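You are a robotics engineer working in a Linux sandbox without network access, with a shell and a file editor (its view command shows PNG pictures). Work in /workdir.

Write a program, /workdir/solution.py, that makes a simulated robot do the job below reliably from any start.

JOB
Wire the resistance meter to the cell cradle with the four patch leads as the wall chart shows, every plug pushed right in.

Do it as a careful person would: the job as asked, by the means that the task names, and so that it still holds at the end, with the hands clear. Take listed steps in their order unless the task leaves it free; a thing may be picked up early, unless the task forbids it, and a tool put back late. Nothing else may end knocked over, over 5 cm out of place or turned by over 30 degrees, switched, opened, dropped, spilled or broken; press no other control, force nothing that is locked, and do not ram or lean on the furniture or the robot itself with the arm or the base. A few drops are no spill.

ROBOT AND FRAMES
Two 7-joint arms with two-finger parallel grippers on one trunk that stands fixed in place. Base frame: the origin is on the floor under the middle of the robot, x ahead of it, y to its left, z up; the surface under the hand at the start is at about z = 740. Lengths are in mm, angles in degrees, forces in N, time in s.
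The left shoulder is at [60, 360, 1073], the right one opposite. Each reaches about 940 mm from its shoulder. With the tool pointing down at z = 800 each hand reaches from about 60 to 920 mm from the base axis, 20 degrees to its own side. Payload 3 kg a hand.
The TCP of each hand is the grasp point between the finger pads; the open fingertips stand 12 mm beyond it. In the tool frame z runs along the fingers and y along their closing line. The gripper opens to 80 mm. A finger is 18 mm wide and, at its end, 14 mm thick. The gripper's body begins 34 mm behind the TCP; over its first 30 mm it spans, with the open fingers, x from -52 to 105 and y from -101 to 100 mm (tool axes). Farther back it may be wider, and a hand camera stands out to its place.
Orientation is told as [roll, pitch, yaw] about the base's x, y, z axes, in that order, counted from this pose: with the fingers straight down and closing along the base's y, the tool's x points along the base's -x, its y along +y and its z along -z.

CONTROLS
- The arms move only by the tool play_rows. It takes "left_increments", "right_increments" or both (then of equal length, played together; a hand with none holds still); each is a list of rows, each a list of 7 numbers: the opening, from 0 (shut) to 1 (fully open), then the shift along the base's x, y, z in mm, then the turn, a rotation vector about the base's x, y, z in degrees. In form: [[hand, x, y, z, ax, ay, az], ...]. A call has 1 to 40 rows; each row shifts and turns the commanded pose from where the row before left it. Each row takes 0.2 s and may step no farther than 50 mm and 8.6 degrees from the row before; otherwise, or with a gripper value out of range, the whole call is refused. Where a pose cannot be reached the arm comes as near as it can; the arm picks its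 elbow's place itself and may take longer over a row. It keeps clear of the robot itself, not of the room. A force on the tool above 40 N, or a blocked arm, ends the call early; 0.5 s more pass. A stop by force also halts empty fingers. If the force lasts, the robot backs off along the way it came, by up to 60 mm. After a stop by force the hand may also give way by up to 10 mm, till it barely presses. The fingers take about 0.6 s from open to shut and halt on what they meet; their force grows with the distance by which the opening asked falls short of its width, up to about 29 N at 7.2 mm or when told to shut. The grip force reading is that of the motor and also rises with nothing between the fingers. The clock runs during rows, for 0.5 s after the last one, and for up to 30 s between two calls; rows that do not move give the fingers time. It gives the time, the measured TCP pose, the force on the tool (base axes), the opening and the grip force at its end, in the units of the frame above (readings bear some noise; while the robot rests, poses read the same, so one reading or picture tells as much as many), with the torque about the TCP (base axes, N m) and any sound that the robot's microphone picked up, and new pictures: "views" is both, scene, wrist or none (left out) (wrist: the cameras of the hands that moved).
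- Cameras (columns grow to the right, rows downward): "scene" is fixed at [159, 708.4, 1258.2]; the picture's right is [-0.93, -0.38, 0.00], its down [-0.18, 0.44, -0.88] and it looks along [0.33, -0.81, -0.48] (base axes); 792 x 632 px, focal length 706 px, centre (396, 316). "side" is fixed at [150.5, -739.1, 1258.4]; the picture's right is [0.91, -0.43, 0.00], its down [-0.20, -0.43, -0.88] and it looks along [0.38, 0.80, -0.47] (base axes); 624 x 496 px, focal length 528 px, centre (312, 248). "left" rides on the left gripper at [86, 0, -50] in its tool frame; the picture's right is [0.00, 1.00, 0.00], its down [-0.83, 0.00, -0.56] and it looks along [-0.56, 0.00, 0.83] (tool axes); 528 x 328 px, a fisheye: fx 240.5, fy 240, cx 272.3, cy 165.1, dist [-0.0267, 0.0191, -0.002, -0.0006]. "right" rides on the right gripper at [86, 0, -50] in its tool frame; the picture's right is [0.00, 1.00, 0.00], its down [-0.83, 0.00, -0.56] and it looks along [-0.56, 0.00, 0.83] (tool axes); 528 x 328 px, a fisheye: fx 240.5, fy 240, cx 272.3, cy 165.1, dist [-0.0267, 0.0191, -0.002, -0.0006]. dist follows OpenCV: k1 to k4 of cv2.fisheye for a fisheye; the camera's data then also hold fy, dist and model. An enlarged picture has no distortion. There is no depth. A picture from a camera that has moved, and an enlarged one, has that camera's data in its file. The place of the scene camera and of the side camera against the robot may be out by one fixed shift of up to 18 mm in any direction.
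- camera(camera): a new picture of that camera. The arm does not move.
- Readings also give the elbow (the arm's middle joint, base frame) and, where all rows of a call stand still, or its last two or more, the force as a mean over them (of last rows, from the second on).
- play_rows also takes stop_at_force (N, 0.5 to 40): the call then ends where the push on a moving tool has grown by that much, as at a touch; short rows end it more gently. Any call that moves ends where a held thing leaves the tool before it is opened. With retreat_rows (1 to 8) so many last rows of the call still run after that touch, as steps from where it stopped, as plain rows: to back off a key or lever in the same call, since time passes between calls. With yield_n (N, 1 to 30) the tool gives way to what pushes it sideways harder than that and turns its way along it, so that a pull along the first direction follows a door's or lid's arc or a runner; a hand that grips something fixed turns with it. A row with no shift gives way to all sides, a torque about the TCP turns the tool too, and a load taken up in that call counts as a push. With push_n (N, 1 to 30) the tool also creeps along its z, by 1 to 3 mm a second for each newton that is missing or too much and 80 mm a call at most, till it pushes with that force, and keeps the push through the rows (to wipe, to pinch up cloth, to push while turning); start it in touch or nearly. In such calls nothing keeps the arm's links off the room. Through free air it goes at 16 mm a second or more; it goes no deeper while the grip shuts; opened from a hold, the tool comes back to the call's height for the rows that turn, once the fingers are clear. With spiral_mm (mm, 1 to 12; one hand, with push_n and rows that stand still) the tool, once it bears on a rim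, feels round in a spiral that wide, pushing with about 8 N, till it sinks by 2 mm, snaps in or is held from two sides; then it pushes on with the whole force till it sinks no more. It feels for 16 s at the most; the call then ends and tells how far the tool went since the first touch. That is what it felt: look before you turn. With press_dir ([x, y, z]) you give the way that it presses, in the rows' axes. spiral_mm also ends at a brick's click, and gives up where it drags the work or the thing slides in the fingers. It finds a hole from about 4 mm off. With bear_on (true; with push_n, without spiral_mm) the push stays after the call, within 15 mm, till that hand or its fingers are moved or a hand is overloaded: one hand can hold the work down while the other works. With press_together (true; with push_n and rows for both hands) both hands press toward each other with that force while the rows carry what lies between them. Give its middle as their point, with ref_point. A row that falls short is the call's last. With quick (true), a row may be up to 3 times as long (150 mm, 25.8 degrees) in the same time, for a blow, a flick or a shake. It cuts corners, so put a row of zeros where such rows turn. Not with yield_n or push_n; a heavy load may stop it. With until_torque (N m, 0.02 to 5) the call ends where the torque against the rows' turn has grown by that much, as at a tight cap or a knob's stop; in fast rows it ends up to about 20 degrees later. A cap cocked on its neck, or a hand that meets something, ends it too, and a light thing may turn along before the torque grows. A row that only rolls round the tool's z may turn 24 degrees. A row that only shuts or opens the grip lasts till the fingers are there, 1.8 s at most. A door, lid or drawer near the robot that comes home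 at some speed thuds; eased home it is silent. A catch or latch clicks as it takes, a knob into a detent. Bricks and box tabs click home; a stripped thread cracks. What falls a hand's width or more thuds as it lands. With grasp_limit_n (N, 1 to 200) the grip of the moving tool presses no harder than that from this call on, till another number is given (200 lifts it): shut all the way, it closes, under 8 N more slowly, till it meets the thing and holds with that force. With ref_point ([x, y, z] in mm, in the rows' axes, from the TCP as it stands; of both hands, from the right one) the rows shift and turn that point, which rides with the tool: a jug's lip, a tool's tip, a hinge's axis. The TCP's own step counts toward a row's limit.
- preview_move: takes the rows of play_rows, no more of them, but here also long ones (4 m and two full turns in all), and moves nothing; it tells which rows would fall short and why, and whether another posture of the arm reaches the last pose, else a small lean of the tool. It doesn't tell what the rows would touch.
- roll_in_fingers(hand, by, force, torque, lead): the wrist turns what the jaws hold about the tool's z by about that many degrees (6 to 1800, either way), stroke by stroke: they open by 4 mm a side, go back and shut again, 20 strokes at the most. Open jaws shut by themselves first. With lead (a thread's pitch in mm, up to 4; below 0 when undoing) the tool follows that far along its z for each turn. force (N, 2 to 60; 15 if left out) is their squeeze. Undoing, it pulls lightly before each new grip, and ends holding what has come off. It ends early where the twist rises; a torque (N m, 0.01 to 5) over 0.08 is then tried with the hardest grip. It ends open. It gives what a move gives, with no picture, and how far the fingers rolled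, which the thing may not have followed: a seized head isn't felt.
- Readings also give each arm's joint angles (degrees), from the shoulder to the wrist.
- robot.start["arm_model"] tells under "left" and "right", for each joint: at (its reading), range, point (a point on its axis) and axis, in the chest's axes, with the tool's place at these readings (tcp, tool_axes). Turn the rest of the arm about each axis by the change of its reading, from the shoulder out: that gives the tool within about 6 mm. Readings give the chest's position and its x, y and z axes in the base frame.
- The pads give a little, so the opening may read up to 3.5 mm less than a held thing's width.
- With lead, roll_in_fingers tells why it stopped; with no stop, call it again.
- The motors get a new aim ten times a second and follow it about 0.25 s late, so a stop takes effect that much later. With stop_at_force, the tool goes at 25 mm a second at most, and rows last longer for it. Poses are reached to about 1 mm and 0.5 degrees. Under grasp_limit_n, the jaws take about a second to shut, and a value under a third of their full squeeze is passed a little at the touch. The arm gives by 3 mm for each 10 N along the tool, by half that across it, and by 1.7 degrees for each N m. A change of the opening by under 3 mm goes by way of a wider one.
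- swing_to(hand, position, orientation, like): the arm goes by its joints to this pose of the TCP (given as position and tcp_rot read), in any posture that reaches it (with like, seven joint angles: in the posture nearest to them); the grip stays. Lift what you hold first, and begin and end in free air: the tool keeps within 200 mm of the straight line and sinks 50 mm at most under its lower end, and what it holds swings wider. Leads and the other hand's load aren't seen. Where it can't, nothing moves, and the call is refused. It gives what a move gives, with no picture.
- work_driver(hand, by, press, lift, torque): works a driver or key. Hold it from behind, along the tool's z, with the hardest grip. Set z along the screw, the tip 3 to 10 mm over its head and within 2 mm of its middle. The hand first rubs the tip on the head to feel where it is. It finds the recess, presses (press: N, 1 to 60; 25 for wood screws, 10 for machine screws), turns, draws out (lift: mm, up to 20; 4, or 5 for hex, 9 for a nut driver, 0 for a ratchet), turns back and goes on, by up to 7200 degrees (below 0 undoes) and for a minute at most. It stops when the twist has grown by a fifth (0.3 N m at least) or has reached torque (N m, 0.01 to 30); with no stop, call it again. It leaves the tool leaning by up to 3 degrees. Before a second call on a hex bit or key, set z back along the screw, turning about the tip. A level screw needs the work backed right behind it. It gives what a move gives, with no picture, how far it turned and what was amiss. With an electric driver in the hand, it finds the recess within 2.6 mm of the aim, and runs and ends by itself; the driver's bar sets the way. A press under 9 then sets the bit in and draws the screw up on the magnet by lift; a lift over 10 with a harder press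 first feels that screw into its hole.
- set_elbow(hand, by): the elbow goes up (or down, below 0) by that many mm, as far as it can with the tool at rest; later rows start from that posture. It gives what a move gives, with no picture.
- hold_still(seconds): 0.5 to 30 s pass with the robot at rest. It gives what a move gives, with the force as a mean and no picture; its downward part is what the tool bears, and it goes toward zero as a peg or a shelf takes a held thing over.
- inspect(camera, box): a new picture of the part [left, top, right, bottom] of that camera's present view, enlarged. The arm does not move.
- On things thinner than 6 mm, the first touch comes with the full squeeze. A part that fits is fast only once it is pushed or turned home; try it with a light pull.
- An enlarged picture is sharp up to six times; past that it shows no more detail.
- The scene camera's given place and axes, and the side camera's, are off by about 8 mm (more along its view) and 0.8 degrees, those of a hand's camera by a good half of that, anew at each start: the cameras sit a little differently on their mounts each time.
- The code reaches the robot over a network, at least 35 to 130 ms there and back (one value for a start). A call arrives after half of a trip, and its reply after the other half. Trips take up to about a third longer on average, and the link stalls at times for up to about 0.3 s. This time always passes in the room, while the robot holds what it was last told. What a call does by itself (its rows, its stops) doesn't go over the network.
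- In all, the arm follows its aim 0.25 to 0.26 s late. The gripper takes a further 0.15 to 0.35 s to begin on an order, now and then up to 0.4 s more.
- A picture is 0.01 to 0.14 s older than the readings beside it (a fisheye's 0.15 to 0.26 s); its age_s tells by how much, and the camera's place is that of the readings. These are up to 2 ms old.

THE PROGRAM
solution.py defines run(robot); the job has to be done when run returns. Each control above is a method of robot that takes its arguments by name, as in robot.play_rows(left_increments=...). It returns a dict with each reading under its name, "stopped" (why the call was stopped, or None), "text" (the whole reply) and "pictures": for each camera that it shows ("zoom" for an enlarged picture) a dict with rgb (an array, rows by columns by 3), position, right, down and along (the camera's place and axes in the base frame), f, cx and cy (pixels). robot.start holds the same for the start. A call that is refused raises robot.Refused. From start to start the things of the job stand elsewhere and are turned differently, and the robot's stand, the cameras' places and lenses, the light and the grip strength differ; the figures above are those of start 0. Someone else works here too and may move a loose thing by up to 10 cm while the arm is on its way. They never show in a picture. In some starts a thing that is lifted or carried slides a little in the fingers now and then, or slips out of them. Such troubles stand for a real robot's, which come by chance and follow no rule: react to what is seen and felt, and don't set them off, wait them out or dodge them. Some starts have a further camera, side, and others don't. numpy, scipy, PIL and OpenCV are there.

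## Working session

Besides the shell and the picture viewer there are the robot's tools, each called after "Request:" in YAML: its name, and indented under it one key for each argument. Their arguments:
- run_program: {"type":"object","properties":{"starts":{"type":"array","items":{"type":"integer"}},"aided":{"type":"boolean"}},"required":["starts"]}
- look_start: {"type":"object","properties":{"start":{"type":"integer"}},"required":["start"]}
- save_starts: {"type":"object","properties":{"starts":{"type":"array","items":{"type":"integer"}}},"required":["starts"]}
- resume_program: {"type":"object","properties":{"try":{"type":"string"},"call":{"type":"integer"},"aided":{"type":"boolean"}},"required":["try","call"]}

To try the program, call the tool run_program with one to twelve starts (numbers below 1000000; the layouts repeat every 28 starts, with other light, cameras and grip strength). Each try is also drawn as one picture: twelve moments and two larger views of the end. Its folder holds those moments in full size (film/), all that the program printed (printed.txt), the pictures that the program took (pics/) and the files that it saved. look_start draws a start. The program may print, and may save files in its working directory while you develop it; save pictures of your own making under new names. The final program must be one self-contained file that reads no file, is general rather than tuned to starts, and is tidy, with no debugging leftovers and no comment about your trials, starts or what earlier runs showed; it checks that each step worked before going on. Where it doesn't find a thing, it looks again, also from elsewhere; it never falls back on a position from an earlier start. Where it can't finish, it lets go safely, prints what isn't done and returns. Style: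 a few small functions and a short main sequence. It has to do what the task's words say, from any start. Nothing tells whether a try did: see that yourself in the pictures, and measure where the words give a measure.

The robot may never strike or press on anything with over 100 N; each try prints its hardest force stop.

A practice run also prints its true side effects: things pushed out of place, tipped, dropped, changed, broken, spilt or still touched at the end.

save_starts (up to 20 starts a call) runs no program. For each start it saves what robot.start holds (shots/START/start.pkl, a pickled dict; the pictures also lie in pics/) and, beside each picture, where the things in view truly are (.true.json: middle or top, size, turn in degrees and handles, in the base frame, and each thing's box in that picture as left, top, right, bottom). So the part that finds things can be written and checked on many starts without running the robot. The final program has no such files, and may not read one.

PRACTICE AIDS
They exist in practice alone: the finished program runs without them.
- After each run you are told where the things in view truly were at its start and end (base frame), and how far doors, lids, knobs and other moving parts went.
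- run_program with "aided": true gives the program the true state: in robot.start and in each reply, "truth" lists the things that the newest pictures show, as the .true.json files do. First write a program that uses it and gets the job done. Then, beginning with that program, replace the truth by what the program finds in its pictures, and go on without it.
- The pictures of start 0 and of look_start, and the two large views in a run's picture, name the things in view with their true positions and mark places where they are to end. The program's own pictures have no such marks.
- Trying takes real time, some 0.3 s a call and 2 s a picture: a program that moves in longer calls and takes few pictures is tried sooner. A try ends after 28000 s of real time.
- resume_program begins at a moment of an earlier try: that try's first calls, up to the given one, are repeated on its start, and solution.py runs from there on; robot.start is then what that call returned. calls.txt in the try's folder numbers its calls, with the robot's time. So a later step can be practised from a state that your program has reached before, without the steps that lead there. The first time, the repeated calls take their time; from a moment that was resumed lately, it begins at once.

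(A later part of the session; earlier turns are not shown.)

```bash
cd /workdir/dev; ls -la; cat build.sh; wc -l p*.py rec.py; cat p1_core.py
```

```text
total 216
drwxr-xr-x 2 agent agent  4096 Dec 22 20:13 .
drwxr-xr-x 7 agent agent  4096 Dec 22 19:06 ..
-rw-r--r-- 1 agent agent  1940 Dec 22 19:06 base.py
-rw-r--r-- 1 agent agent  2877 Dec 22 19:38 base2.py
-rwxr-xr-x 1 agent agent   302 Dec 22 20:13 build.sh
-rw-r--r-- 1 agent agent   784 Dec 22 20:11 cal.py
-rw-r--r-- 1 agent agent   603 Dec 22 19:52 data.py
-rw-r--r-- 1 agent agent  1388 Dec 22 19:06 e1.py
-rw-r--r-- 1 agent agent  1793 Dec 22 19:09 e2.py
-rw-r--r-- 1 agent agent   953 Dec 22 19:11 e3.py
-rw-r--r-- 1 agent agent   861 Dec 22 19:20 e4.py
-rw-r--r-- 1 agent agent  1196 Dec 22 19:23 e5.py
-rw-r--r-- 1 agent agent  1113 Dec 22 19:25 e6.py
-rw-r--r-- 1 agent agent  2055 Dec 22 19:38 e7.py
-rw-r--r-- 1 agent agent  1167 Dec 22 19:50 e8.py
-rw-r--r-- 1 agent agent  1578 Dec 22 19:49 kin.py
-rw-r--r-- 1 agent agent  1406 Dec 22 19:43 lay.py
-rw-r--r-- 1 agent agent   444 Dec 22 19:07 mont.py
-rw-r--r-- 1 agent agent  6085 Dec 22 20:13 p1_core.py
-rw-r--r-- 1 agent agent  5573 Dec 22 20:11 p2_box.py
-rw-r--r-- 1 agent agent 14904 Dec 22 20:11 p3_see.py
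-rw-r--r-- 1 agent agent  8208 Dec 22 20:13 p4_plan.py
-rw-r--r-- 1 agent agent 13767 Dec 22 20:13 p5_act.py
-rw-r--r-- 1 agent agent 48537 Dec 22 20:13 prog.py
-rw-r--r-- 1 agent agent  3224 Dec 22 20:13 rec.py
-rw-r--r-- 1 agent agent   851 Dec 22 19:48 t1.py
-rw-r--r-- 1 agent agent   931 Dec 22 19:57 t2.py
-rw-r--r-- 1 agent agent  1126 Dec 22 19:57 t3.py
-rw-r--r-- 1 agent agent  1719 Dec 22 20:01 t4.py
-rw-r--r-- 1 agent agent   765 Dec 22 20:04 t5.py
-rw-r--r-- 1 agent agent  1196 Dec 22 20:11 t6.py
-rw-r--r-- 1 agent agent   714 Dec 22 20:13 t7.py
-rw-r--r-- 1 agent agent   292 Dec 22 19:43 truth.py
#!/bin/bash
cd /workdir/dev; cat p1_core.py p2_box.py p3_see.py p4_plan.py p5_act.py > prog.py
if [ "$1" = final ]; then cp prog.py ../solution.py; else cat prog.py $1 rec.py > ../solution.py; fi
python3 -m pyflakes prog.py 2>/dev/null; python3 -c "import ast;ast.parse(open('../solution.py').read())"
   158 p1_core.py
   120 p2_box.py
   286 p3_see.py
   161 p4_plan.py
   284 p5_act.py
  1009 prog.py
    57 rec.py
  2075 total
"""Wire the resistance meter to the cell cradle with the four patch leads.

Lengths are in mm, angles in degrees, forces in N, all in the base frame.
A hand's pose is (x, y, z, heading, lean): the heading is the way its camera
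side faces, and the lean tips the hand back from there.
"""
import cv2
import numpy as np
from scipy.optimize import least_squares
from scipy.sparse import coo_matrix
from scipy.sparse.csgraph import dijkstra
from scipy.spatial.transform import Rotation

# The wall chart: each lead's socket, counted from the left, on the meter (FORCE+,
# SENSE+, SENSE-, FORCE-; the left hand's box) and on the cradle (A to D; the right hand's).
WIRING = {
    "black": {"left": 3, "right": 0},
    "blue": {"left": 2, "right": 1},
    "yellow": {"left": 1, "right": 2},
    "red": {"left": 0, "right": 3},
}
SIDE = {"left": 1, "right": -1}
OTHER = {"left": "right", "right": "left"}
TABLE = 740.0
UP = np.array([0.0, 0.0, 1.0])


class Trouble(Exception):
    """A step did not work."""


# ---------------------------------------------------------------- geometry

def towards(heading):
    return np.array([np.cos(np.radians(heading)), np.sin(np.radians(heading)), 0.0])


def heading_of(vector):
    return np.degrees(np.arctan2(vector[..., 1], vector[..., 0]))


def wrap(angle, middle=0.0):
    return (angle - middle + 180) % 360 - 180 + middle


def tool_axes(heading, lean, roll=0.0):
    turn = Rotation.from_euler("xyz", [roll, lean, heading - 180], degrees=True)
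    return turn.as_matrix() @ np.diag([-1.0, 1.0, -1.0])


def lattice(*spans):
    """All combinations of the given coordinates, one point a row."""
    return np.stack(np.meshgrid(*spans, indexing="ij"), -1).reshape(-1, len(spans)).astype(float)


class View:
    """An enlarged picture, its camera's place corrected by a mount error."""

    def __init__(self, picture, mount):
        self.picture = picture
        self.rgb = np.asarray(picture["rgb"], np.float32)
        given = np.array([picture[k] for k in ("right", "down", "along")], float).T
        given = Rotation.from_matrix(given).as_matrix()
        self.origin = np.array(picture["position"], float) + given @ mount[:3]
        self.axes = given @ Rotation.from_rotvec(mount[3:], degrees=True).as_matrix()
        self.focal = picture["f"]
        self.middle = np.array([picture["cx"], picture["cy"]], float)

    def pixel(self, points):
        local = (points - self.origin) @ self.axes
        return self.middle + self.focal * local[..., :2] / np.maximum(local[..., 2:], 1.0)

    def on_level(self, pixels, height):
        """Where the rays through these pixels meet a level plane."""
        flat = (np.asarray(pixels, float) - self.middle) / self.focal
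        rays = np.concatenate([flat, np.ones_like(flat[..., :1])], -1) @ self.axes.T
        return self.origin + rays * (height - self.origin[2]) / rays[..., 2:]

    def sample(self, points, image=None):
        """The picture's values at a grid of points, zero outside it."""
        where = self.pixel(points).astype(np.float32)
        return cv2.remap(self.rgb if image is None else image, where, None, cv2.INTER_LINEAR)


class Arm:
    """One arm with its gripper and camera; keeps track of the commanded pose."""

    def __init__(self, robot, name):
        self.robot, self.name = robot, name
        self.side = SIDE[name]
        self.reply = robot.start
        self.opening = 80.0
        self.mount = np.zeros(6)
        self.aim = self.pose

    def read(self, key):
        return np.array(self.reply[f"{self.name}_{key}"], float)

    @property
    def pose(self):
        _, lean, yaw = self.read("tcp_rot")
        return np.r_[self.read("position"), wrap(yaw + 180, 60 * self.side), lean]

    @property
    def axes(self):
        roll, lean, yaw = self.read("tcp_rot")
        return tool_axes(yaw + 180, lean, roll)

    def rows(self, poses, step):
        """The rows that lead through the poses, and the last pose in full."""
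        rows, last = [], self.aim
        for pose in poses:
            pose = np.r_[pose, last[len(pose):]]
            change = pose - last
            count = np.ceil(max(np.linalg.norm(change[:3]) / step, np.hypot(*change[3:]) / 8, 1))
            way = np.linspace(last, pose, int(count) + 1)
            for a, b in zip(way, way[1:]):
                turn = Rotation.from_matrix(tool_axes(*b[3:]) @ tool_axes(*a[3:]).T)
                rows.append([self.opening / 80, *(b - a)[:3], *turn.as_rotvec(degrees=True)])
            last = pose
        return [[float(v) for v in row] for row in rows], last

    def move(self, *poses, step=40, rest=2, **options):
        """Go through the poses; true if the last one was reached without a stop."""
        rows, goal = self.rows(poses, step)
        rows += [[self.opening / 80, 0, 0, 0, 0, 0, 0]] * rest
        for first in range(0, len(rows), 40):
            part = {f"{self.name}_increments": rows[first:first + 40]}
            self.reply = self.robot.play_rows(**part, **options)
            if self.reply["stopped"]:
                break
        miss = self.pose - goal
        reached = (not self.reply["stopped"] and np.linalg.norm(miss[:3]) < 8
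                   and abs(wrap(miss[3])) < 4 and abs(miss[4]) < 4)
        self.aim = goal if reached else self.pose
        return reached

    def shift(self, change, **options):
        return self.move(self.aim[:len(change)] + change, **options)

    def settle(self, pose):
        """Go to a pose and take out what is left of the position's error."""
        reached = self.move(pose)
        for _ in range(3):
            miss = pose[:3] - self.read("position")
            if not reached or np.linalg.norm(miss) < 0.45:
                break
            reached = self.shift(miss)
        return reached

    def grip(self, opening):
        self.opening = opening
        self.move(self.aim, rest=0)
        return self.read("finger_gap")

    def look(self, box):
        reply = self.robot.inspect(camera=self.name, box=list(box))
        return View(reply["pictures"]["zoom"], self.mount)
```

```bash
cd /workdir/dev; cat p2_box.py; cat rec.py
```

```text
# ------------------------------------------------------ meter and cradle

SOCKET_HEIGHT = TABLE + 45
SOCKET_PLACES = np.array([54.0, 18.0, -18.0, -54.0])
BOX_DEPTH, BOX_HALF_WIDTH = 100.0, 90.0


class Box:
    """The meter or the cradle: the middle of its socket row, and its heading."""

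    def __init__(self, name, height, washer_tint):
        self.name, self.top = name, TABLE + height
        self.washer_tint = np.float32(washer_tint)
        self.middle, self.heading = None, 0.0

    def at(self, inward, leftward, height=None):
        """Points given in the box's own axes, from the middle of its face."""
        inward, leftward, z = np.broadcast_arrays(inward, leftward, height or self.middle[2])
        flat = inward[..., None] * towards(self.heading) + leftward[..., None] * towards(self.heading + 90)
        return flat + self.middle * [1, 1, 0] + z[..., None] * UP

    def outline(self, margin=0.0, height=TABLE):
        back, half = BOX_DEPTH + margin, BOX_HALF_WIDTH + margin
        return self.at([-margin, -margin, back, back], [half, -half, -half, half], height)


def whitened(view):
    """The picture in units of the table's colour."""
    high, low = view.rgb.max(-1), view.rgb.min(-1)
    plain = low > 0.68 * high
    plain &= high > 0.7 * np.percentile(high[plain], 95)
    return view.rgb / np.median(view.rgb[plain], axis=0)


def largest_patch(mask):
    """The pixels (column, row) of a mask's largest connected part."""
    count, labels, stats, _ = cv2.connectedComponentsWithStats(mask.astype(np.uint8))
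    if count < 2:
        return np.zeros((0, 2))
    return np.argwhere(labels == 1 + stats[1:, cv2.CC_STAT_AREA].argmax())[:, ::-1]


def spot_cradle(view, cradle):
    """Place the cradle roughly, by the teal cell on its top."""
    red, green, blue = whitened(view).transpose(2, 0, 1)
    patch = largest_patch((green > 1.6 * red) & (green > 0.85 * blue) & (green > 0.35) & (blue > 1.4 * red))
    if len(patch) < 300:
        return False
    points = view.on_level(patch, TABLE + 100)[:, :2]
    centre, size, angle = cv2.minAreaRect(points.astype(np.float32))
    cradle.heading = (angle + (90 if size[0] > size[1] else 0) + 90) % 180 - 90
    cradle.middle = np.r_[centre, SOCKET_HEIGHT] - BOX_DEPTH / 2 * towards(cradle.heading)
    return 60 < max(size) < 85


def spot_meter(view, meter):
    """Place the meter roughly, by the green display on its face."""
    red, green, blue = cv2.blur(whitened(view), (5, 5)).transpose(2, 0, 1)
    patch = largest_patch((green > 1.03 * red) & (green > 1.1 * blue) & (green > 0.1) & (green < 0.7))
    if len(patch) < 800:
        return False
    meter.middle = view.on_level(patch.mean(0), TABLE + 90) * [1, 1, 0] + [0, -25, SOCKET_HEIGHT]
    return True


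def washer_scores(view, box, leftward, reach):
    """How much each place on the face looks like a socket's washer; and the places."""
    down, right = np.mgrid[-reach[1] - 10:reach[1] + 10.1:0.25, -reach[0] - 10:reach[0] + 10.1:0.25]
    points = box.at(0, leftward - right) - down[..., None] * UP
    face = cv2.GaussianBlur(view.sample(points) @ box.washer_tint, (0, 0), 1.5)
    radius = np.hypot(*np.mgrid[-10:10.1:0.25, -10:10.1:0.25])
    washer = np.interp(radius, [4.4, 5.5, 7.8, 8.9], [0, 1, 1, 0]).astype(np.float32)
    counted = ((radius > 4.3) & (radius < 10)).astype(np.float32)
    scores = cv2.matchTemplate(face, washer, cv2.TM_CCOEFF_NORMED, mask=counted)
    return np.where(np.abs(scores) < 1, scores, 0), points[40:-40, 40:-40]


def find_socket(view, box, leftward, reach=4):
    """The pixel of the socket near this place on the face, or None."""
    scores, points = washer_scores(view, box, leftward, (reach, reach))
    if scores.max() < 0.5:
        return None
    weights = np.maximum(scores - 0.9 * scores.max(), 0)
    return view.pixel(np.tensordot(weights, points, 2) / weights.sum())


def find_sockets(view, box, places):
    """Move the box to where the picture shows these open sockets; their pixels, or None."""
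    scores, points = washer_scores(view, box, 0, (90, 35))
    spread = cv2.dilate(scores, np.ones((41, 49), np.uint8)) + 0.1 * scores
    total = sum(np.roll(spread, int(4 * place), axis=1) for place in places)[:, 216:-216]
    row, column = np.unravel_index(total.argmax(), total.shape)
    pixels = []
    for place in places:
        left = column + 216 - int(4 * place)
        near = np.s_[max(row - 20, 0):row + 21, max(left - 24, 0):left + 25]
        if scores[near].max() < 0.5:
            return None
        pixels.append(view.pixel(points[near].reshape(-1, 3)[scores[near].argmax()]))
    sockets = view.on_level(pixels, SOCKET_HEIGHT)
    if len(places) > 2:
        box.heading = heading_of(sockets[0] - sockets[-1]) - 90
    box.middle = box.middle + (sockets - box.at(0, places)).mean(0)
    pixels = [find_socket(view, box, place) for place in places]
    return None if any(pixel is None for pixel in pixels) else np.array(pixels)


def fit_mount(arm, box, sightings):
    """Find the camera's mount error and the box's place from several sightings."""
    def misses(values):
        box.middle, box.heading = np.r_[values[6:8], SOCKET_HEIGHT], values[8]
        sockets = box.at(0, SOCKET_PLACES)
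        seen = [View(view.picture, values[:6]).pixel(sockets) - pixels for view, pixels in sightings]
        return np.r_[np.ravel(seen), values[:3] / 20, values[3:6] / 2]

    fit = least_squares(misses, np.r_[arm.mount, box.middle[:2], box.heading], loss="soft_l1")
    arm.mount = fit.x[:6]
    return np.sqrt(np.mean(misses(fit.x) ** 2))


# ---- development recorder (not part of the final program)
import pickle as _pk, time as _tm, builtins as _bi
_LOG=open('log.txt','w')
def say(*a): _bi.print(*a,file=_LOG,flush=True)
def print(*a): say('>>',*a)
class Rec:
    def __init__(s,robot):
        s._r=robot; s.start=robot.start; s.Refused=robot.Refused; s.items=[]; s.n=0; s.last=robot.start; s.tag=''; s.truth=robot.start.get('truth'); s.job=None
    def __getattr__(s,name):
        f=getattr(s._r,name)
        def call(**k):
            import sys
            fr=sys._getframe(1); st=[]
            while fr and fr.f_code.co_name!='run': st.append(fr.f_code.co_name); fr=fr.f_back
            st='<'.join([x for x in st if x not in('move','shift','look','call','<lambda>','<listcomp>','<genexpr>','work','wrapped')][:3])
            r=f(**k); s.n+=1
            if 'left_position' in r: s.last=r
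            if r.get('truth'): s.truth=r['truth']
            if r.get('pictures'):
                s.items.append(dict(n=s.n,tag=s.tag,st=st,cam=k.get('camera'),box=k.get('box'),pic=list(r['pictures'].values())[0],truth=r.get('truth'),state=state(s.job),last={a:b for a,b in s.last.items() if a not in('pictures','truth','text','arm_model')}))
                say(f'#{s.n} pic {k.get("camera")} {st}')
            elif 'left_position' in r:
                for h in('left','right'):
                    if h+'_increments' in k or k.get('hand')==h or name=='hold_still':
                        ro=r[h+'_tcp_rot']; hd=[x for x in r['text'].split('\n') if 'heard' in x]
                        say(f"#{s.n} t{r['t']:.0f} {h[0]} {r[h+'_position']} h{(ro[2]+360)%360-180:.0f} l{ro[1]:.0f} F{np.round(r.get(h+'_mean force',r[h+'_wrist_force'])).astype(int).tolist()} g{r[h+'_finger_gap']} q{np.round(r[h+'_joint angles']).astype(int).tolist()} {st}".replace(', ',','),hd or '',('STOP '+r['stopped'][:50]) if r['stopped'] else '')
            elif name=='preview_move' and 'every row' not in r['text']: say(f'#{s.n} preview',r['text'][:200])
            return r
        return call
    def save(s): _pk.dump(s.items,open('log.pkl','wb'))
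def state(j):
    if j is None: return None
    b=j.bench
    return dict(mounts={h:a.mount.copy() for h,a in j.arms.items()},boxes={h:(None if x.middle is None else x.middle.copy(),x.heading) for h,x in b.boxes.items()},edges=(b.front,b.left,b.right),plugged=set(b.plugged))
def _fmt(x):
    if isinstance(x,np.ndarray): return str(np.round(x).astype(int).tolist())
    if isinstance(x,Hold): return f'hold({x.hand},{_fmt(x.pose)},s={x.length:.0f})'
    if isinstance(x,Planner): return x.lead.colour
    if isinstance(x,Arm): return x.name
    if isinstance(x,list): return _fmt(x[0])+'..'+_fmt(x[-1])
    return str(x)
def _trace(name):
    f=getattr(Job,name)
    def wrapped(self,*a,**k):
        self.robot.job=self; say(f'== #{self.robot.n}',name,*map(_fmt,a)); return f(self,*a,**k)
    setattr(Job,name,wrapped)
for _n in('find_boxes','back_cradle','plug_in','shift_plug','unhook','let_go','unplug','press_home'):
    if hasattr(Job,_n): _trace(_n)
_run=run
def run(robot):
    r=Rec(robot)
    try: _run(r)
    except BaseException:
        import traceback; say(traceback.format_exc()); raise
    finally: r.save()
```

```bash
cd /workdir/dev; cat p3_see.py
```

```text
# -------------------------------------------------------- bench and leads

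CHROMA = {"red": (0.63, 0.03), "yellow": (0.18, 0.64), "blue": (-0.16, -0.39)}
PLUG_HEIGHT = TABLE + 6
PIN_LENGTH, PLUG_LENGTH, CABLE_LENGTH = 16.0, 40.0, 460.0
PLUG_SHAPE = ([-40.1, -40.0, -31.0, -28.0, 0.0], [1.9, 2.7, 3.3, 5.9, 5.9])
MAP_CORNER, MAP_SIZE = np.array([100, -700]), (800, 1400)


def paint(chart, corners, value):
    """Fill the hull of some places on a map of the bench, one cell a mm."""
    cells = np.round(np.asarray(corners)[:, :2] - MAP_CORNER)[:, ::-1].astype(np.int32)
    cv2.fillConvexPoly(chart, cv2.convexHull(np.ascontiguousarray(cells)), value)


def look_up(chart, points):
    cells = np.clip(points[..., :2] - MAP_CORNER, 0, np.subtract(MAP_SIZE, 1)).round().astype(int)
    return chart[cells[..., 0], cells[..., 1]]


class Bench:
    """What is known of the bench: the boxes, the free table top, the plugs set in."""

    def __init__(self):
        self.boxes = {"left": Box("meter", 115, [-1, -1, -1]), "right": Box("cradle", 78, [1, 0, -0.5])}
        self.front, self.left, self.right = 0.0, 700.0, -700.0
        self.plugged = set()

    def learn_edges(self, left_view, right_view):
        """Find the table's front and left edges, and where the pink parts tray begins."""
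        white = cv2.blur(whitened(left_view), (3, 3))
        plain = (white.min(-1) > 0.6) & (white.min(-1) > 0.87 * white.max(-1))
        plain = cv2.morphologyEx(plain.astype(np.uint8), cv2.MORPH_CLOSE, np.ones((9, 9)))
        x, y = np.mgrid[150:450, 50:560]
        table = left_view.sample(np.dstack([x, y, np.full(x.shape, TABLE)]), plain) > 0
        self.front = np.median([x[~column, 0].max(initial=150) for column in table.T[:250]])
        self.left = np.median([y[0, 200:][~row].min(initial=560) for row in table[-80:, 200:]])
        red, green, blue = cv2.blur(whitened(right_view), (3, 3)).transpose(2, 0, 1)
        pink = (red > 1.35 * green) & (blue > 1.08 * green) & (green > 0.2)
        tray = largest_patch(cv2.morphologyEx(pink.astype(np.uint8), cv2.MORPH_OPEN, np.ones((5, 5))))
        if len(tray) > 300:
            self.right = right_view.on_level(tray, TABLE)[:, 1].max() + 4

    def holds(self, points, margin=0.0):
        """Whether points are over the free table top."""
        x, y = points[..., 0], points[..., 1]
        back = self.boxes["left"].middle[0] + BOX_DEPTH - 10
        return (x > self.front + margin) & (x < back) & (y < self.left - margin) & (y > self.right + margin)

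    def socket(self, hand, colour):
        """How far to the left of its box's middle a lead's socket is."""
        return SOCKET_PLACES[WIRING[colour][hand]]

    def open_sockets(self, hand):
        return np.array(sorted((self.socket(hand, c) for c in WIRING if (hand, c) not in self.plugged), reverse=True))

    def heights(self, margin):
        """A map of how high things stand, with a margin all round them."""
        chart = np.zeros(MAP_SIZE, np.float32)
        paint(chart, lattice([100, 900], [-700, self.right]), TABLE + 58)
        meter, cradle = self.boxes["left"], self.boxes["right"]
        paint(chart, meter.at([98, 98, 125, 125], [130, -380, -380, 130]), TABLE + 25)
        for hand, colour in self.plugged:
            place = self.socket(hand, colour)
            paint(chart, self.boxes[hand].at([0, 0, -45, -45], place + np.array([7, -7, -7, 7])), SOCKET_HEIGHT + 7)
        for box in (meter, cradle):
            paint(chart, box.outline(2), box.top)
        paint(chart, cradle.at([28, 28, 72, 72], [62, -62, -62, 62]), TABLE + 112)
        return cv2.dilate(chart, np.ones((2 * margin + 1,) * 2)) + margin

    def open_top(self, view):
        """The pixels of a view that show the table's top or what lies loose on it."""
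        places = view.on_level(np.indices(view.rgb.shape[1::-1]).T, TABLE + 2)
        seen = self.holds(places, 4).astype(np.uint8)
        solids = [np.r_[box.outline(2), box.outline(2, box.top + 1)] for box in self.boxes.values()]
        solids.append(self.boxes["right"].at(*lattice([28, 72], [-62, 62]).T, TABLE + 112))
        for hand, colour in self.plugged:
            inward, aside, up = lattice([0, -45], [-8, 8], [-8, 8]).T
            solids.append(self.boxes[hand].at(inward, self.socket(hand, colour) + aside) + up[:, None] * UP)
        for solid in solids:
            if ((solid - view.origin) @ view.axes[:, 2]).min() > 5:
                cv2.fillConvexPoly(seen, cv2.convexHull(view.pixel(solid).round().astype(np.int32)), 0)
        return seen


def colour_masks(view):
    """For each lead, how surely each pixel has its colour; below zero on shiny pins."""
    white = whitened(view)
    chroma, light = white[..., :2] - white[..., 1:], white.max(-1)
    per_mm = view.focal / (view.origin[2] - PLUG_HEIGHT)

    def without_streaks(width):
        return cv2.morphologyEx(light, cv2.MORPH_OPEN, np.ones((int(width * per_mm) | 1,) * 2))

    grey = np.abs(chroma).max(-1) < 0.05 + 0.1 * light
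    masks = {"black": np.clip((0.42 - without_streaks(3)) / 0.14, 0, 1) * grey * (light < 0.6)}
    for colour, (a, b) in CHROMA.items():
        along, aside = (chroma @ [[a, -b], [b, a]] / (a * a + b * b)).transpose(2, 0, 1)
        masks[colour] = np.clip((along - 0.22) / 0.4, 0, 1) * (np.abs(aside) < 0.45 * along)
    shine = np.clip((light - without_streaks(7) - 0.1) / 0.25, 0, 1) * (light > 0.55) * (white.min(-1) > 0.7 * light)
    return {colour: np.float32(mask - 0.5 * shine) for colour, mask in masks.items()}


def plug_scores(view, mask, guesses, height):
    """How well a level plug fits the mask at each guess (x, y of the barrel's front, heading)."""
    along, aside = lattice(np.arange(-43.5, 14), np.arange(-9.5, 10)).T
    inside = np.clip(np.interp(along, *PLUG_SHAPE) - np.abs(aside) + 0.5, 0, 1) * (along < 0)
    pin = (along > 0) & (np.abs(aside) < 2)
    weights = (inside - 0.7 * (1 - inside) * (along < 5) - 3 * pin) / inside.sum()
    turn = np.exp(1j * np.radians(guesses[:, 2:]))
    flat = guesses[:, :1] + 1j * guesses[:, 1:2] + turn * (along + 1j * aside)
    return view.sample(np.dstack([flat.real, flat.imag, np.full(flat.shape, height)]), mask) @ weights


def on_plug(pose, back):
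    """The point on a lying plug's axis that far behind the barrel's front."""
    return np.r_[pose[:2], PLUG_HEIGHT] - back * towards(pose[2])


def match_plug(view, mask, guesses, height=PLUG_HEIGHT):
    """The best plug pose starting from the guesses, and its score."""
    for size in (2.0, 1.0, 1.0, 0.5, 0.25, 0.0):
        scores = plug_scores(view, mask, guesses, height)
        best = guesses[scores.argmax()]
        guesses = best + size * lattice([-1, 0, 1], [-1, 0, 1], [-4, -2, 0, 2, 4])
    return best, scores.max()


def find_plugs(view, mask):
    """All plugs in a lead's mask, as (pose, score)."""
    pixel_size = (view.origin[2] - PLUG_HEIGHT) / view.focal
    thick = cv2.GaussianBlur(mask, (0, 0), 3.5 / pixel_size)
    found = []
    for _ in range(5):
        row, column = np.unravel_index(thick.argmax(), thick.shape)
        if thick[row, column] < 0.55:
            break
        cv2.circle(thick, (int(column), int(row)), int(24 / pixel_size), 0, -1)
        spot = view.on_level([column, row], PLUG_HEIGHT)
        guesses = np.array([[*(spot + ahead * towards(heading))[:2], heading]
                            for heading in range(-180, 180, 10) for ahead in range(4, 25, 4)])
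        first = match_plug(view, mask, guesses)
        second = match_plug(view, mask, guesses[np.abs(wrap(guesses[:, 2] - first[0][2])) > 120])
        pose, score = max(first, second, key=lambda plug: plug[1])
        if score > 0.55:
            found.append((pose, score))
    return found


def cheapest_way(cost, first, last):
    """The cells of the cheapest way between two cells of a cost map."""
    number = np.arange(cost.size).reshape(cost.shape)
    pairs = [(number[1:], number[:-1], 1), (number[:, 1:], number[:, :-1], 1),
             (number[1:, 1:], number[:-1, :-1], 1.41), (number[1:, :-1], number[:-1, 1:], 1.41)]
    one, other, length = (np.concatenate([np.broadcast_to(pair[i], pair[0].shape).ravel() for pair in pairs])
                          for i in range(3))
    graph = coo_matrix((length * (cost.flat[one] + cost.flat[other]), (one, other)), (cost.size,) * 2)
    _, before = dijkstra(graph, False, number[tuple(last)], return_predecessors=True)
    way = [number[tuple(first)]]
    while before[way[-1]] >= 0:
        way.append(before[way[-1]])
    return np.column_stack(np.unravel_index(way, cost.shape))


class Lead:
    """A lead as seen: its loose plugs by the hand they are for, and its cable from left to right."""

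    def __init__(self, colour, plugs, cable):
        self.colour, self.plugs, self.cable = colour, plugs, cable

    def body(self):
        """Points along the lead, with its radius at each."""
        parts = [np.c_[self.cable[:, :2], np.full(len(self.cable), 2.0)]]
        for pose in self.plugs.values():
            parts.append([[*on_plug(pose, back)[:2], 6 if 0 <= back <= 28 else 3] for back in range(-16, 41, 2)])
        return np.concatenate(parts)


class Sight:
    """The leads as some views show them."""

    def __init__(self, views, bench):
        self.bench, self.views = bench, views
        self.seen = [bench.open_top(view) for view in views]
        self.masks = [colour_masks(view) for view in views]

    def plugs(self, colour):
        """The poses of a lead's loose plugs, the surest first."""
        found = [plug for view, masks, seen in zip(self.views, self.masks, self.seen)
                 for plug in find_plugs(view, masks[colour] * seen)]
        poses = []
        for pose, _ in sorted(found, key=lambda plug: -plug[1]):
            if all(np.linalg.norm(on_plug(pose, 14) - on_plug(other, 14)) > 20 for other in poses):
                poses.append(pose)
        return poses

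    def shows_plugged(self, hand, colour):
        inward, aside = np.mgrid[-26:-10:2, -2:3:2]
        barrel = self.bench.boxes[hand].at(inward, self.bench.socket(hand, colour) + aside)
        return max(view.sample(barrel, masks[colour]).mean() for view, masks in zip(self.views, self.masks)) > 0.4

    def cable(self, colour, first, last):
        """The course of a cable between two places; where it is hidden it is taken as straight."""
        x, y = np.mgrid[self.bench.front - 40:self.bench.boxes["left"].middle[0] + 110:2, -560:600:2]
        grid = np.dstack([x, y, np.full(x.shape, TABLE + 2)])
        cost, nearest = np.full(x.shape, 3.0), np.full(x.shape, np.inf)
        for view, masks, seen in zip(self.views, self.masks, self.seen):
            own = view.sample(grid, masks[colour])
            other = view.sample(grid, np.max(list(masks.values()), axis=0))
            distance = np.linalg.norm(grid - view.origin, axis=-1)
            better = (view.sample(grid, seen) > 0) & (distance < nearest)
            cost[better] = np.minimum(np.interp(own, [0.2, 0.8], [30, 1]), np.interp(other, [0.2, 0.8], [30, 5]))[better]
            nearest[better] = distance[better]
        ends = np.clip((np.array([first, last]) - grid[0, 0])[:, :2] / 2, 0, np.subtract(x.shape, 1)).round().astype(int)
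        way = grid[tuple(cheapest_way(cost, *ends).T)]
        return cv2.blur(way, (1, 7), borderType=cv2.BORDER_REPLICATE)

    def lead(self, colour):
        """A lead with both its ends, or None if one is not to be seen."""
        hands = [hand for hand in self.bench.boxes if (hand, colour) not in self.bench.plugged]
        poses = sorted(self.plugs(colour)[:len(hands)], key=lambda pose: -pose[1])
        if len(poses) < len(hands):
            return None
        plugs, ends = dict(zip(hands, poses)), []
        for hand, box in self.bench.boxes.items():
            if hand in plugs:
                ends.append(on_plug(plugs[hand], PLUG_LENGTH))
            else:
                tail = box.at(-50, self.bench.socket(hand, colour))
                view = min(self.views, key=lambda view: np.linalg.norm(view.origin - tail))
                ends.append(view.on_level(view.pixel(tail), TABLE + 2))
        return Lead(colour, plugs, self.cable(colour, *ends))


def plug_outline(pose, girth, eye):
    """Points on a plug's outline as seen from the eye, with their outward directions.

    The pose is the barrel's front (x, y, z), its heading and its upward pitch.
    """
    axis = towards(pose[3]) * np.cos(np.radians(pose[4])) + UP * np.sin(np.radians(pose[4]))
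    ahead = (eye - pose[:3]) @ axis
    facing = eye - pose[:3] - ahead * axis
    distance = np.linalg.norm(facing)
    facing /= distance
    points, normals = [], []
    for side in (np.cross(axis, facing), np.cross(facing, axis)):
        for along in (-1, -2, -3, -4, -5, -29.5, -30, -30.5, -33, -35, -37, -39):
            behind, radius, before = np.interp(along + np.array([-0.1, 0, 0.1]), *PLUG_SHAPE) * girth
            slope = (before - behind) / 0.2
            cosine = np.clip((radius + slope * (ahead - along)) / distance, -1, 1)
            out = cosine * facing + np.sqrt(1 - cosine ** 2) * side
            points.append(pose[:3] + along * axis + radius * out)
            normals.append(out - slope * axis)
        for aside in (0.55, 0.65, 0.75):
            points.append(pose[:3] + 5.9 * girth * (aside * side - np.sqrt(1 - aside ** 2) * facing))
            normals.append(axis)
        points.append(pose[:3] - 40 * axis + 2.7 * girth * (0.85 * side + 0.53 * facing))
        normals.append(-axis)
    return np.array(points), np.array(normals)


def fit_plug(view, pose, girth, freedom):
    """Fit a plug's pose and girth to the edges in a close view, each as free as given."""
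    picture = np.sqrt(whitened(view))
    start = values = np.r_[pose, girth]
    for reach in (16, 8, 4, 3):
        points, normals = plug_outline(values[:5], values[5], view.origin)
        pixels = view.pixel(points)
        ways = view.pixel(points + 0.1 * normals) - pixels
        ways /= np.linalg.norm(ways, axis=1, keepdims=True)
        steps = np.arange(-reach, reach + 0.1, 0.5)
        lines = (pixels[:, None] + steps[:, None] * ways[:, None]).astype(np.float32)
        profiles = cv2.remap(cv2.GaussianBlur(picture, (0, 0), 1), lines, None, cv2.INTER_LINEAR)
        change = np.linalg.norm(np.gradient(profiles, axis=1), axis=2)
        peaks = np.maximum(change - 0.7 * change.max(1, keepdims=True), 0) + 1e-9
        edges = pixels + (peaks @ steps / peaks.sum(1))[:, None] * ways

        def misses(trial):
            drawn = view.pixel(plug_outline(trial[:5], trial[5], view.origin)[0])
            return np.r_[((drawn - edges) * ways).sum(1), (trial - start) / freedom]

        fit = least_squares(misses, values, loss="cauchy", f_scale=reach / 6, x_scale=freedom)
        values = fit.x
    return values[:5], values[5], np.median(np.abs(fit.fun[:-6]))
```

```bash
cd /workdir/dev; cat p4_plan.py
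```

```text
# ---------------------------------------------------------------- planning

LEAN = 34.0
GRIP_BACK = 19.0
OPENING = 21.0
HAND_BLOCKS = (  # x, y and z spans in the tool's frame
    ((-26, 26), (-102, 102), (-50, -34)), ((-32, 32), (-102, 102), (-105, -50)),
    ((-52, -26), (-45, 45), (-105, -34)), ((26, 106), (-25, 25), (-100, -36)),
    ((-50, 50), (-50, 50), (-220, -105)), ((-10, 10), (-40, 40), (-34, -8)), ((-9, 9), (-25, 25), (-8, 12)),
)
HAND = np.concatenate([lattice(*(np.linspace(a, b, int(b - a) // 12 + 2) for a, b in block))
                       for block in HAND_BLOCKS])


def hand_fits(pose, heights):
    points = pose[:3] + HAND @ tool_axes(*pose[3:]).T
    return bool((points[:, 2] > look_up(heights, points)).all())


def off_shoulder(pose):
    """The pose, moved ahead if it is too close under a shoulder for the arm to fold."""
    radius = np.clip(230 + 0.9 * (pose[2] - 790), 200, 340)
    ahead = 60 + np.sqrt(max(radius ** 2 - (abs(pose[1]) - 360) ** 2, 0))
    return np.r_[max(pose[0], ahead), pose[1:]]


def route(start, goal, bench):
    """Poses that lead from start to goal, no higher than needed to clear everything."""
    heights = bench.heights(10)
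    for level in (TABLE, TABLE + 90, TABLE + 150):
        first, last = (np.r_[pose[:2], max(pose[2], level), pose[3:]] for pose in (start, goal))
        change = last - first
        count = int(max(np.linalg.norm(change[:3]) / 38, np.hypot(*change[3:]) / 7.8)) + 2
        way = [off_shoulder(pose) for pose in np.linspace(first, last, count)]
        if all(hand_fits(pose, heights) for pose in way[1:-1]):
            break
    return way + [off_shoulder(goal)]


def grasp_pose(point, heading, lean, gap=0.7):
    """The pose in which the fingertips end that far above the table."""
    tips = 12 * np.cos(np.radians(lean)) + 9 * abs(np.sin(np.radians(lean)))
    return np.r_[point[:2], TABLE + tips + gap, heading, lean]


def plug_grasp(plug, side):
    """The grasp from which a lying plug can be pushed into a socket."""
    return grasp_pose(on_plug(plug, GRIP_BACK), wrap(plug[2], 60 * side), LEAN)


def finger_room(pose, others):
    """How far the fingertips stay from the other leads as they close."""
    offset = others[:, :2] - pose[:2]
    along = np.abs(offset @ towards(pose[3])[:2]) - 8
    across = np.abs(offset @ towards(pose[3] + 90)[:2]) - OPENING / 2 - 14
    return (np.hypot(np.maximum(along, 0), np.maximum(across, 0)) - others[:, 2]).min(initial=100)


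def in_range(pose, side):
    return -45 < side * pose[3] < 165 and side * pose[1] > -130 and off_shoulder(pose)[0] < pose[0] + 5


def hooked_side(lead, box):
    """The side (1 left, -1 right) at which a cable is caught behind a foot of the box, or 0."""
    offset = lead.cable - box.middle
    inward, leftward = offset @ towards(box.heading), offset @ towards(box.heading + 90)
    caught = (inward > 7) & (inward < BOX_DEPTH) & (np.abs(np.abs(leftward) - BOX_HALF_WIDTH + 6) < 3)
    return int(np.sign(leftward[caught][inward[caught].argmax()])) if caught.any() else 0


class Hold:
    """A way to take hold of a lead, that far from the plug that is to be moved."""

    def __init__(self, hand, pose, length, turned, on_cable):
        self.hand, self.pose, self.length, self.turned, self.on_cable = hand, pose, length, turned, on_cable


class Planner:
    """Chooses grasps and places for one lead among the others."""

    def __init__(self, bench, lead, leads):
        self.bench, self.lead = bench, lead
        self.others = np.concatenate([other.body() for other in leads if other is not lead] + [np.zeros((0, 3))])
        self.heights = {margin: bench.heights(margin) for margin in (4, 15, 30, 45)}

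    def hand_room(self, pose):
        """The widest margin that the hand has in this pose, 0 if it does not fit."""
        return max((margin for margin, heights in self.heights.items() if hand_fits(pose, heights)), default=0)

    def plug_room(self, end):
        """The hand's margin when it takes this plug for plugging in; 0 if it cannot."""
        pose = plug_grasp(self.lead.plugs[end], SIDE[end])
        return self.hand_room(pose) if in_range(pose, SIDE[end]) else 0

    def crowded(self, end):
        return finger_room(plug_grasp(self.lead.plugs[end], SIDE[end]), self.others) < 0.5

    def holds(self, end):
        """The possible holds, beginning with those nearest to this plug."""
        cable = self.lead.cable[::SIDE[end]]
        lengths = PLUG_LENGTH + np.r_[0, np.linalg.norm(np.diff(cable, axis=0), axis=1).cumsum()]
        places = [(on_plug(self.lead.plugs[end], 13), self.lead.plugs[end][2], 13, False)]
        along = [(cable[i], heading_of(cable[i - 6] - cable[i + 6]), lengths[i], True)
                 for i in range(8, len(cable) - 8, 5)]
        places += [place for place in along if place[2] < 200]
        places += [(on_plug(plug, 13), plug[2] + 180, CABLE_LENGTH + 2 * PLUG_LENGTH - 13, False)
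                   for other, plug in self.lead.plugs.items() if other != end]
        places += [place for place in along if 200 <= place[2] < 400]
        for point, direction, length, on_cable in places:
            hand = "left" if point[1] > 0 else "right"
            turned = 180 * (abs(wrap(direction - 70 * SIDE[hand])) > 90)
            for lean in (15, 5, 30, -8):
                pose = grasp_pose(point, wrap(direction + turned, 60 * SIDE[hand]), lean, -0.7 if on_cable else 0.7)
                if (in_range(pose, SIDE[hand]) and self.bench.holds(pose, 3)
                        and finger_room(pose, self.others) > 2 and hand_fits(pose, self.heights[4])):
                    yield Hold(hand, pose, length, turned, on_cable)
                    break

    def tether(self, end, hold):
        """The socket that the lead's other end is in, and how far from it the hold may go."""
        other = OTHER[end]
        if other in self.lead.plugs:
            return np.zeros(3), np.inf
        return self.bench.boxes[other].at(-60, self.bench.socket(other, self.lead.colour)), CABLE_LENGTH - hold.length

    def laying(self, end, hold):
        """The hand's way that lifts this plug clear and lays it down in a free place."""
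        side, bench, length = SIDE[end], self.bench, hold.length
        anchor, slack = self.tether(end, hold)
        lift = min(length + 35, 505)
        steps = [(min(length, 90), lift), (0.36 * length + 8, 0.8 * lift), (0.68 * length + 4, 0.53 * lift),
                 (0.9 * length, 0.2 * lift), (0.97 * length, 0)] if length > 100 else [(length, lift), (length, 0)]
        choices = []
        for spot in lattice(np.arange(bench.front + 35, bench.boxes[end].middle[0] - 70, 10),
                            side * np.arange(0, 440, 15), side * np.array([90, 65, 30])):
            heading = wrap(spot[2] + hold.turned, 60 * SIDE[hold.hand])
            way = [np.r_[on_plug(spot, back)[:2], hold.pose[2] + up, heading, hold.pose[4]] for back, up in steps]
            grasp = plug_grasp(spot, side)
            if not (bench.holds(on_plug(spot, -PIN_LENGTH), 25) and bench.holds(way[-1], 55 if length > 100 else 25)
                    and in_range(grasp, side) and in_range(way[-1], SIDE[hold.hand])
                    and SIDE[hold.hand] * way[0][1] > -130
                    and all(np.linalg.norm(pose[:3] - anchor) < slack for pose in way)):
                continue
            crowding = sum(max(wanted - finger_room(pose, self.others), 0)
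                           for pose, wanted in ((grasp, 8 + length / 40), (way[-1], 8)))
            cost = 4 * crowding + 0.06 * np.linalg.norm(spot[:2] - self.lead.plugs[end][:2])
            choices.append((cost + 0.15 * abs(spot[2] - 90 * side) + max(bench.front + 70 - spot[0], 0) / 2, grasp, way))
        for _, grasp, way in sorted(choices, key=lambda choice: choice[0]):
            if self.hand_room(grasp) >= 45 and self.hand_room(way[-1]) >= 15:
                return way
        return None

    def shifting(self, end):
        """A hold and a way that bring this plug to a free place, or None."""
        for hold in self.holds(end):
            way = self.laying(end, hold)
            if way:
                return hold, way
        return None
```

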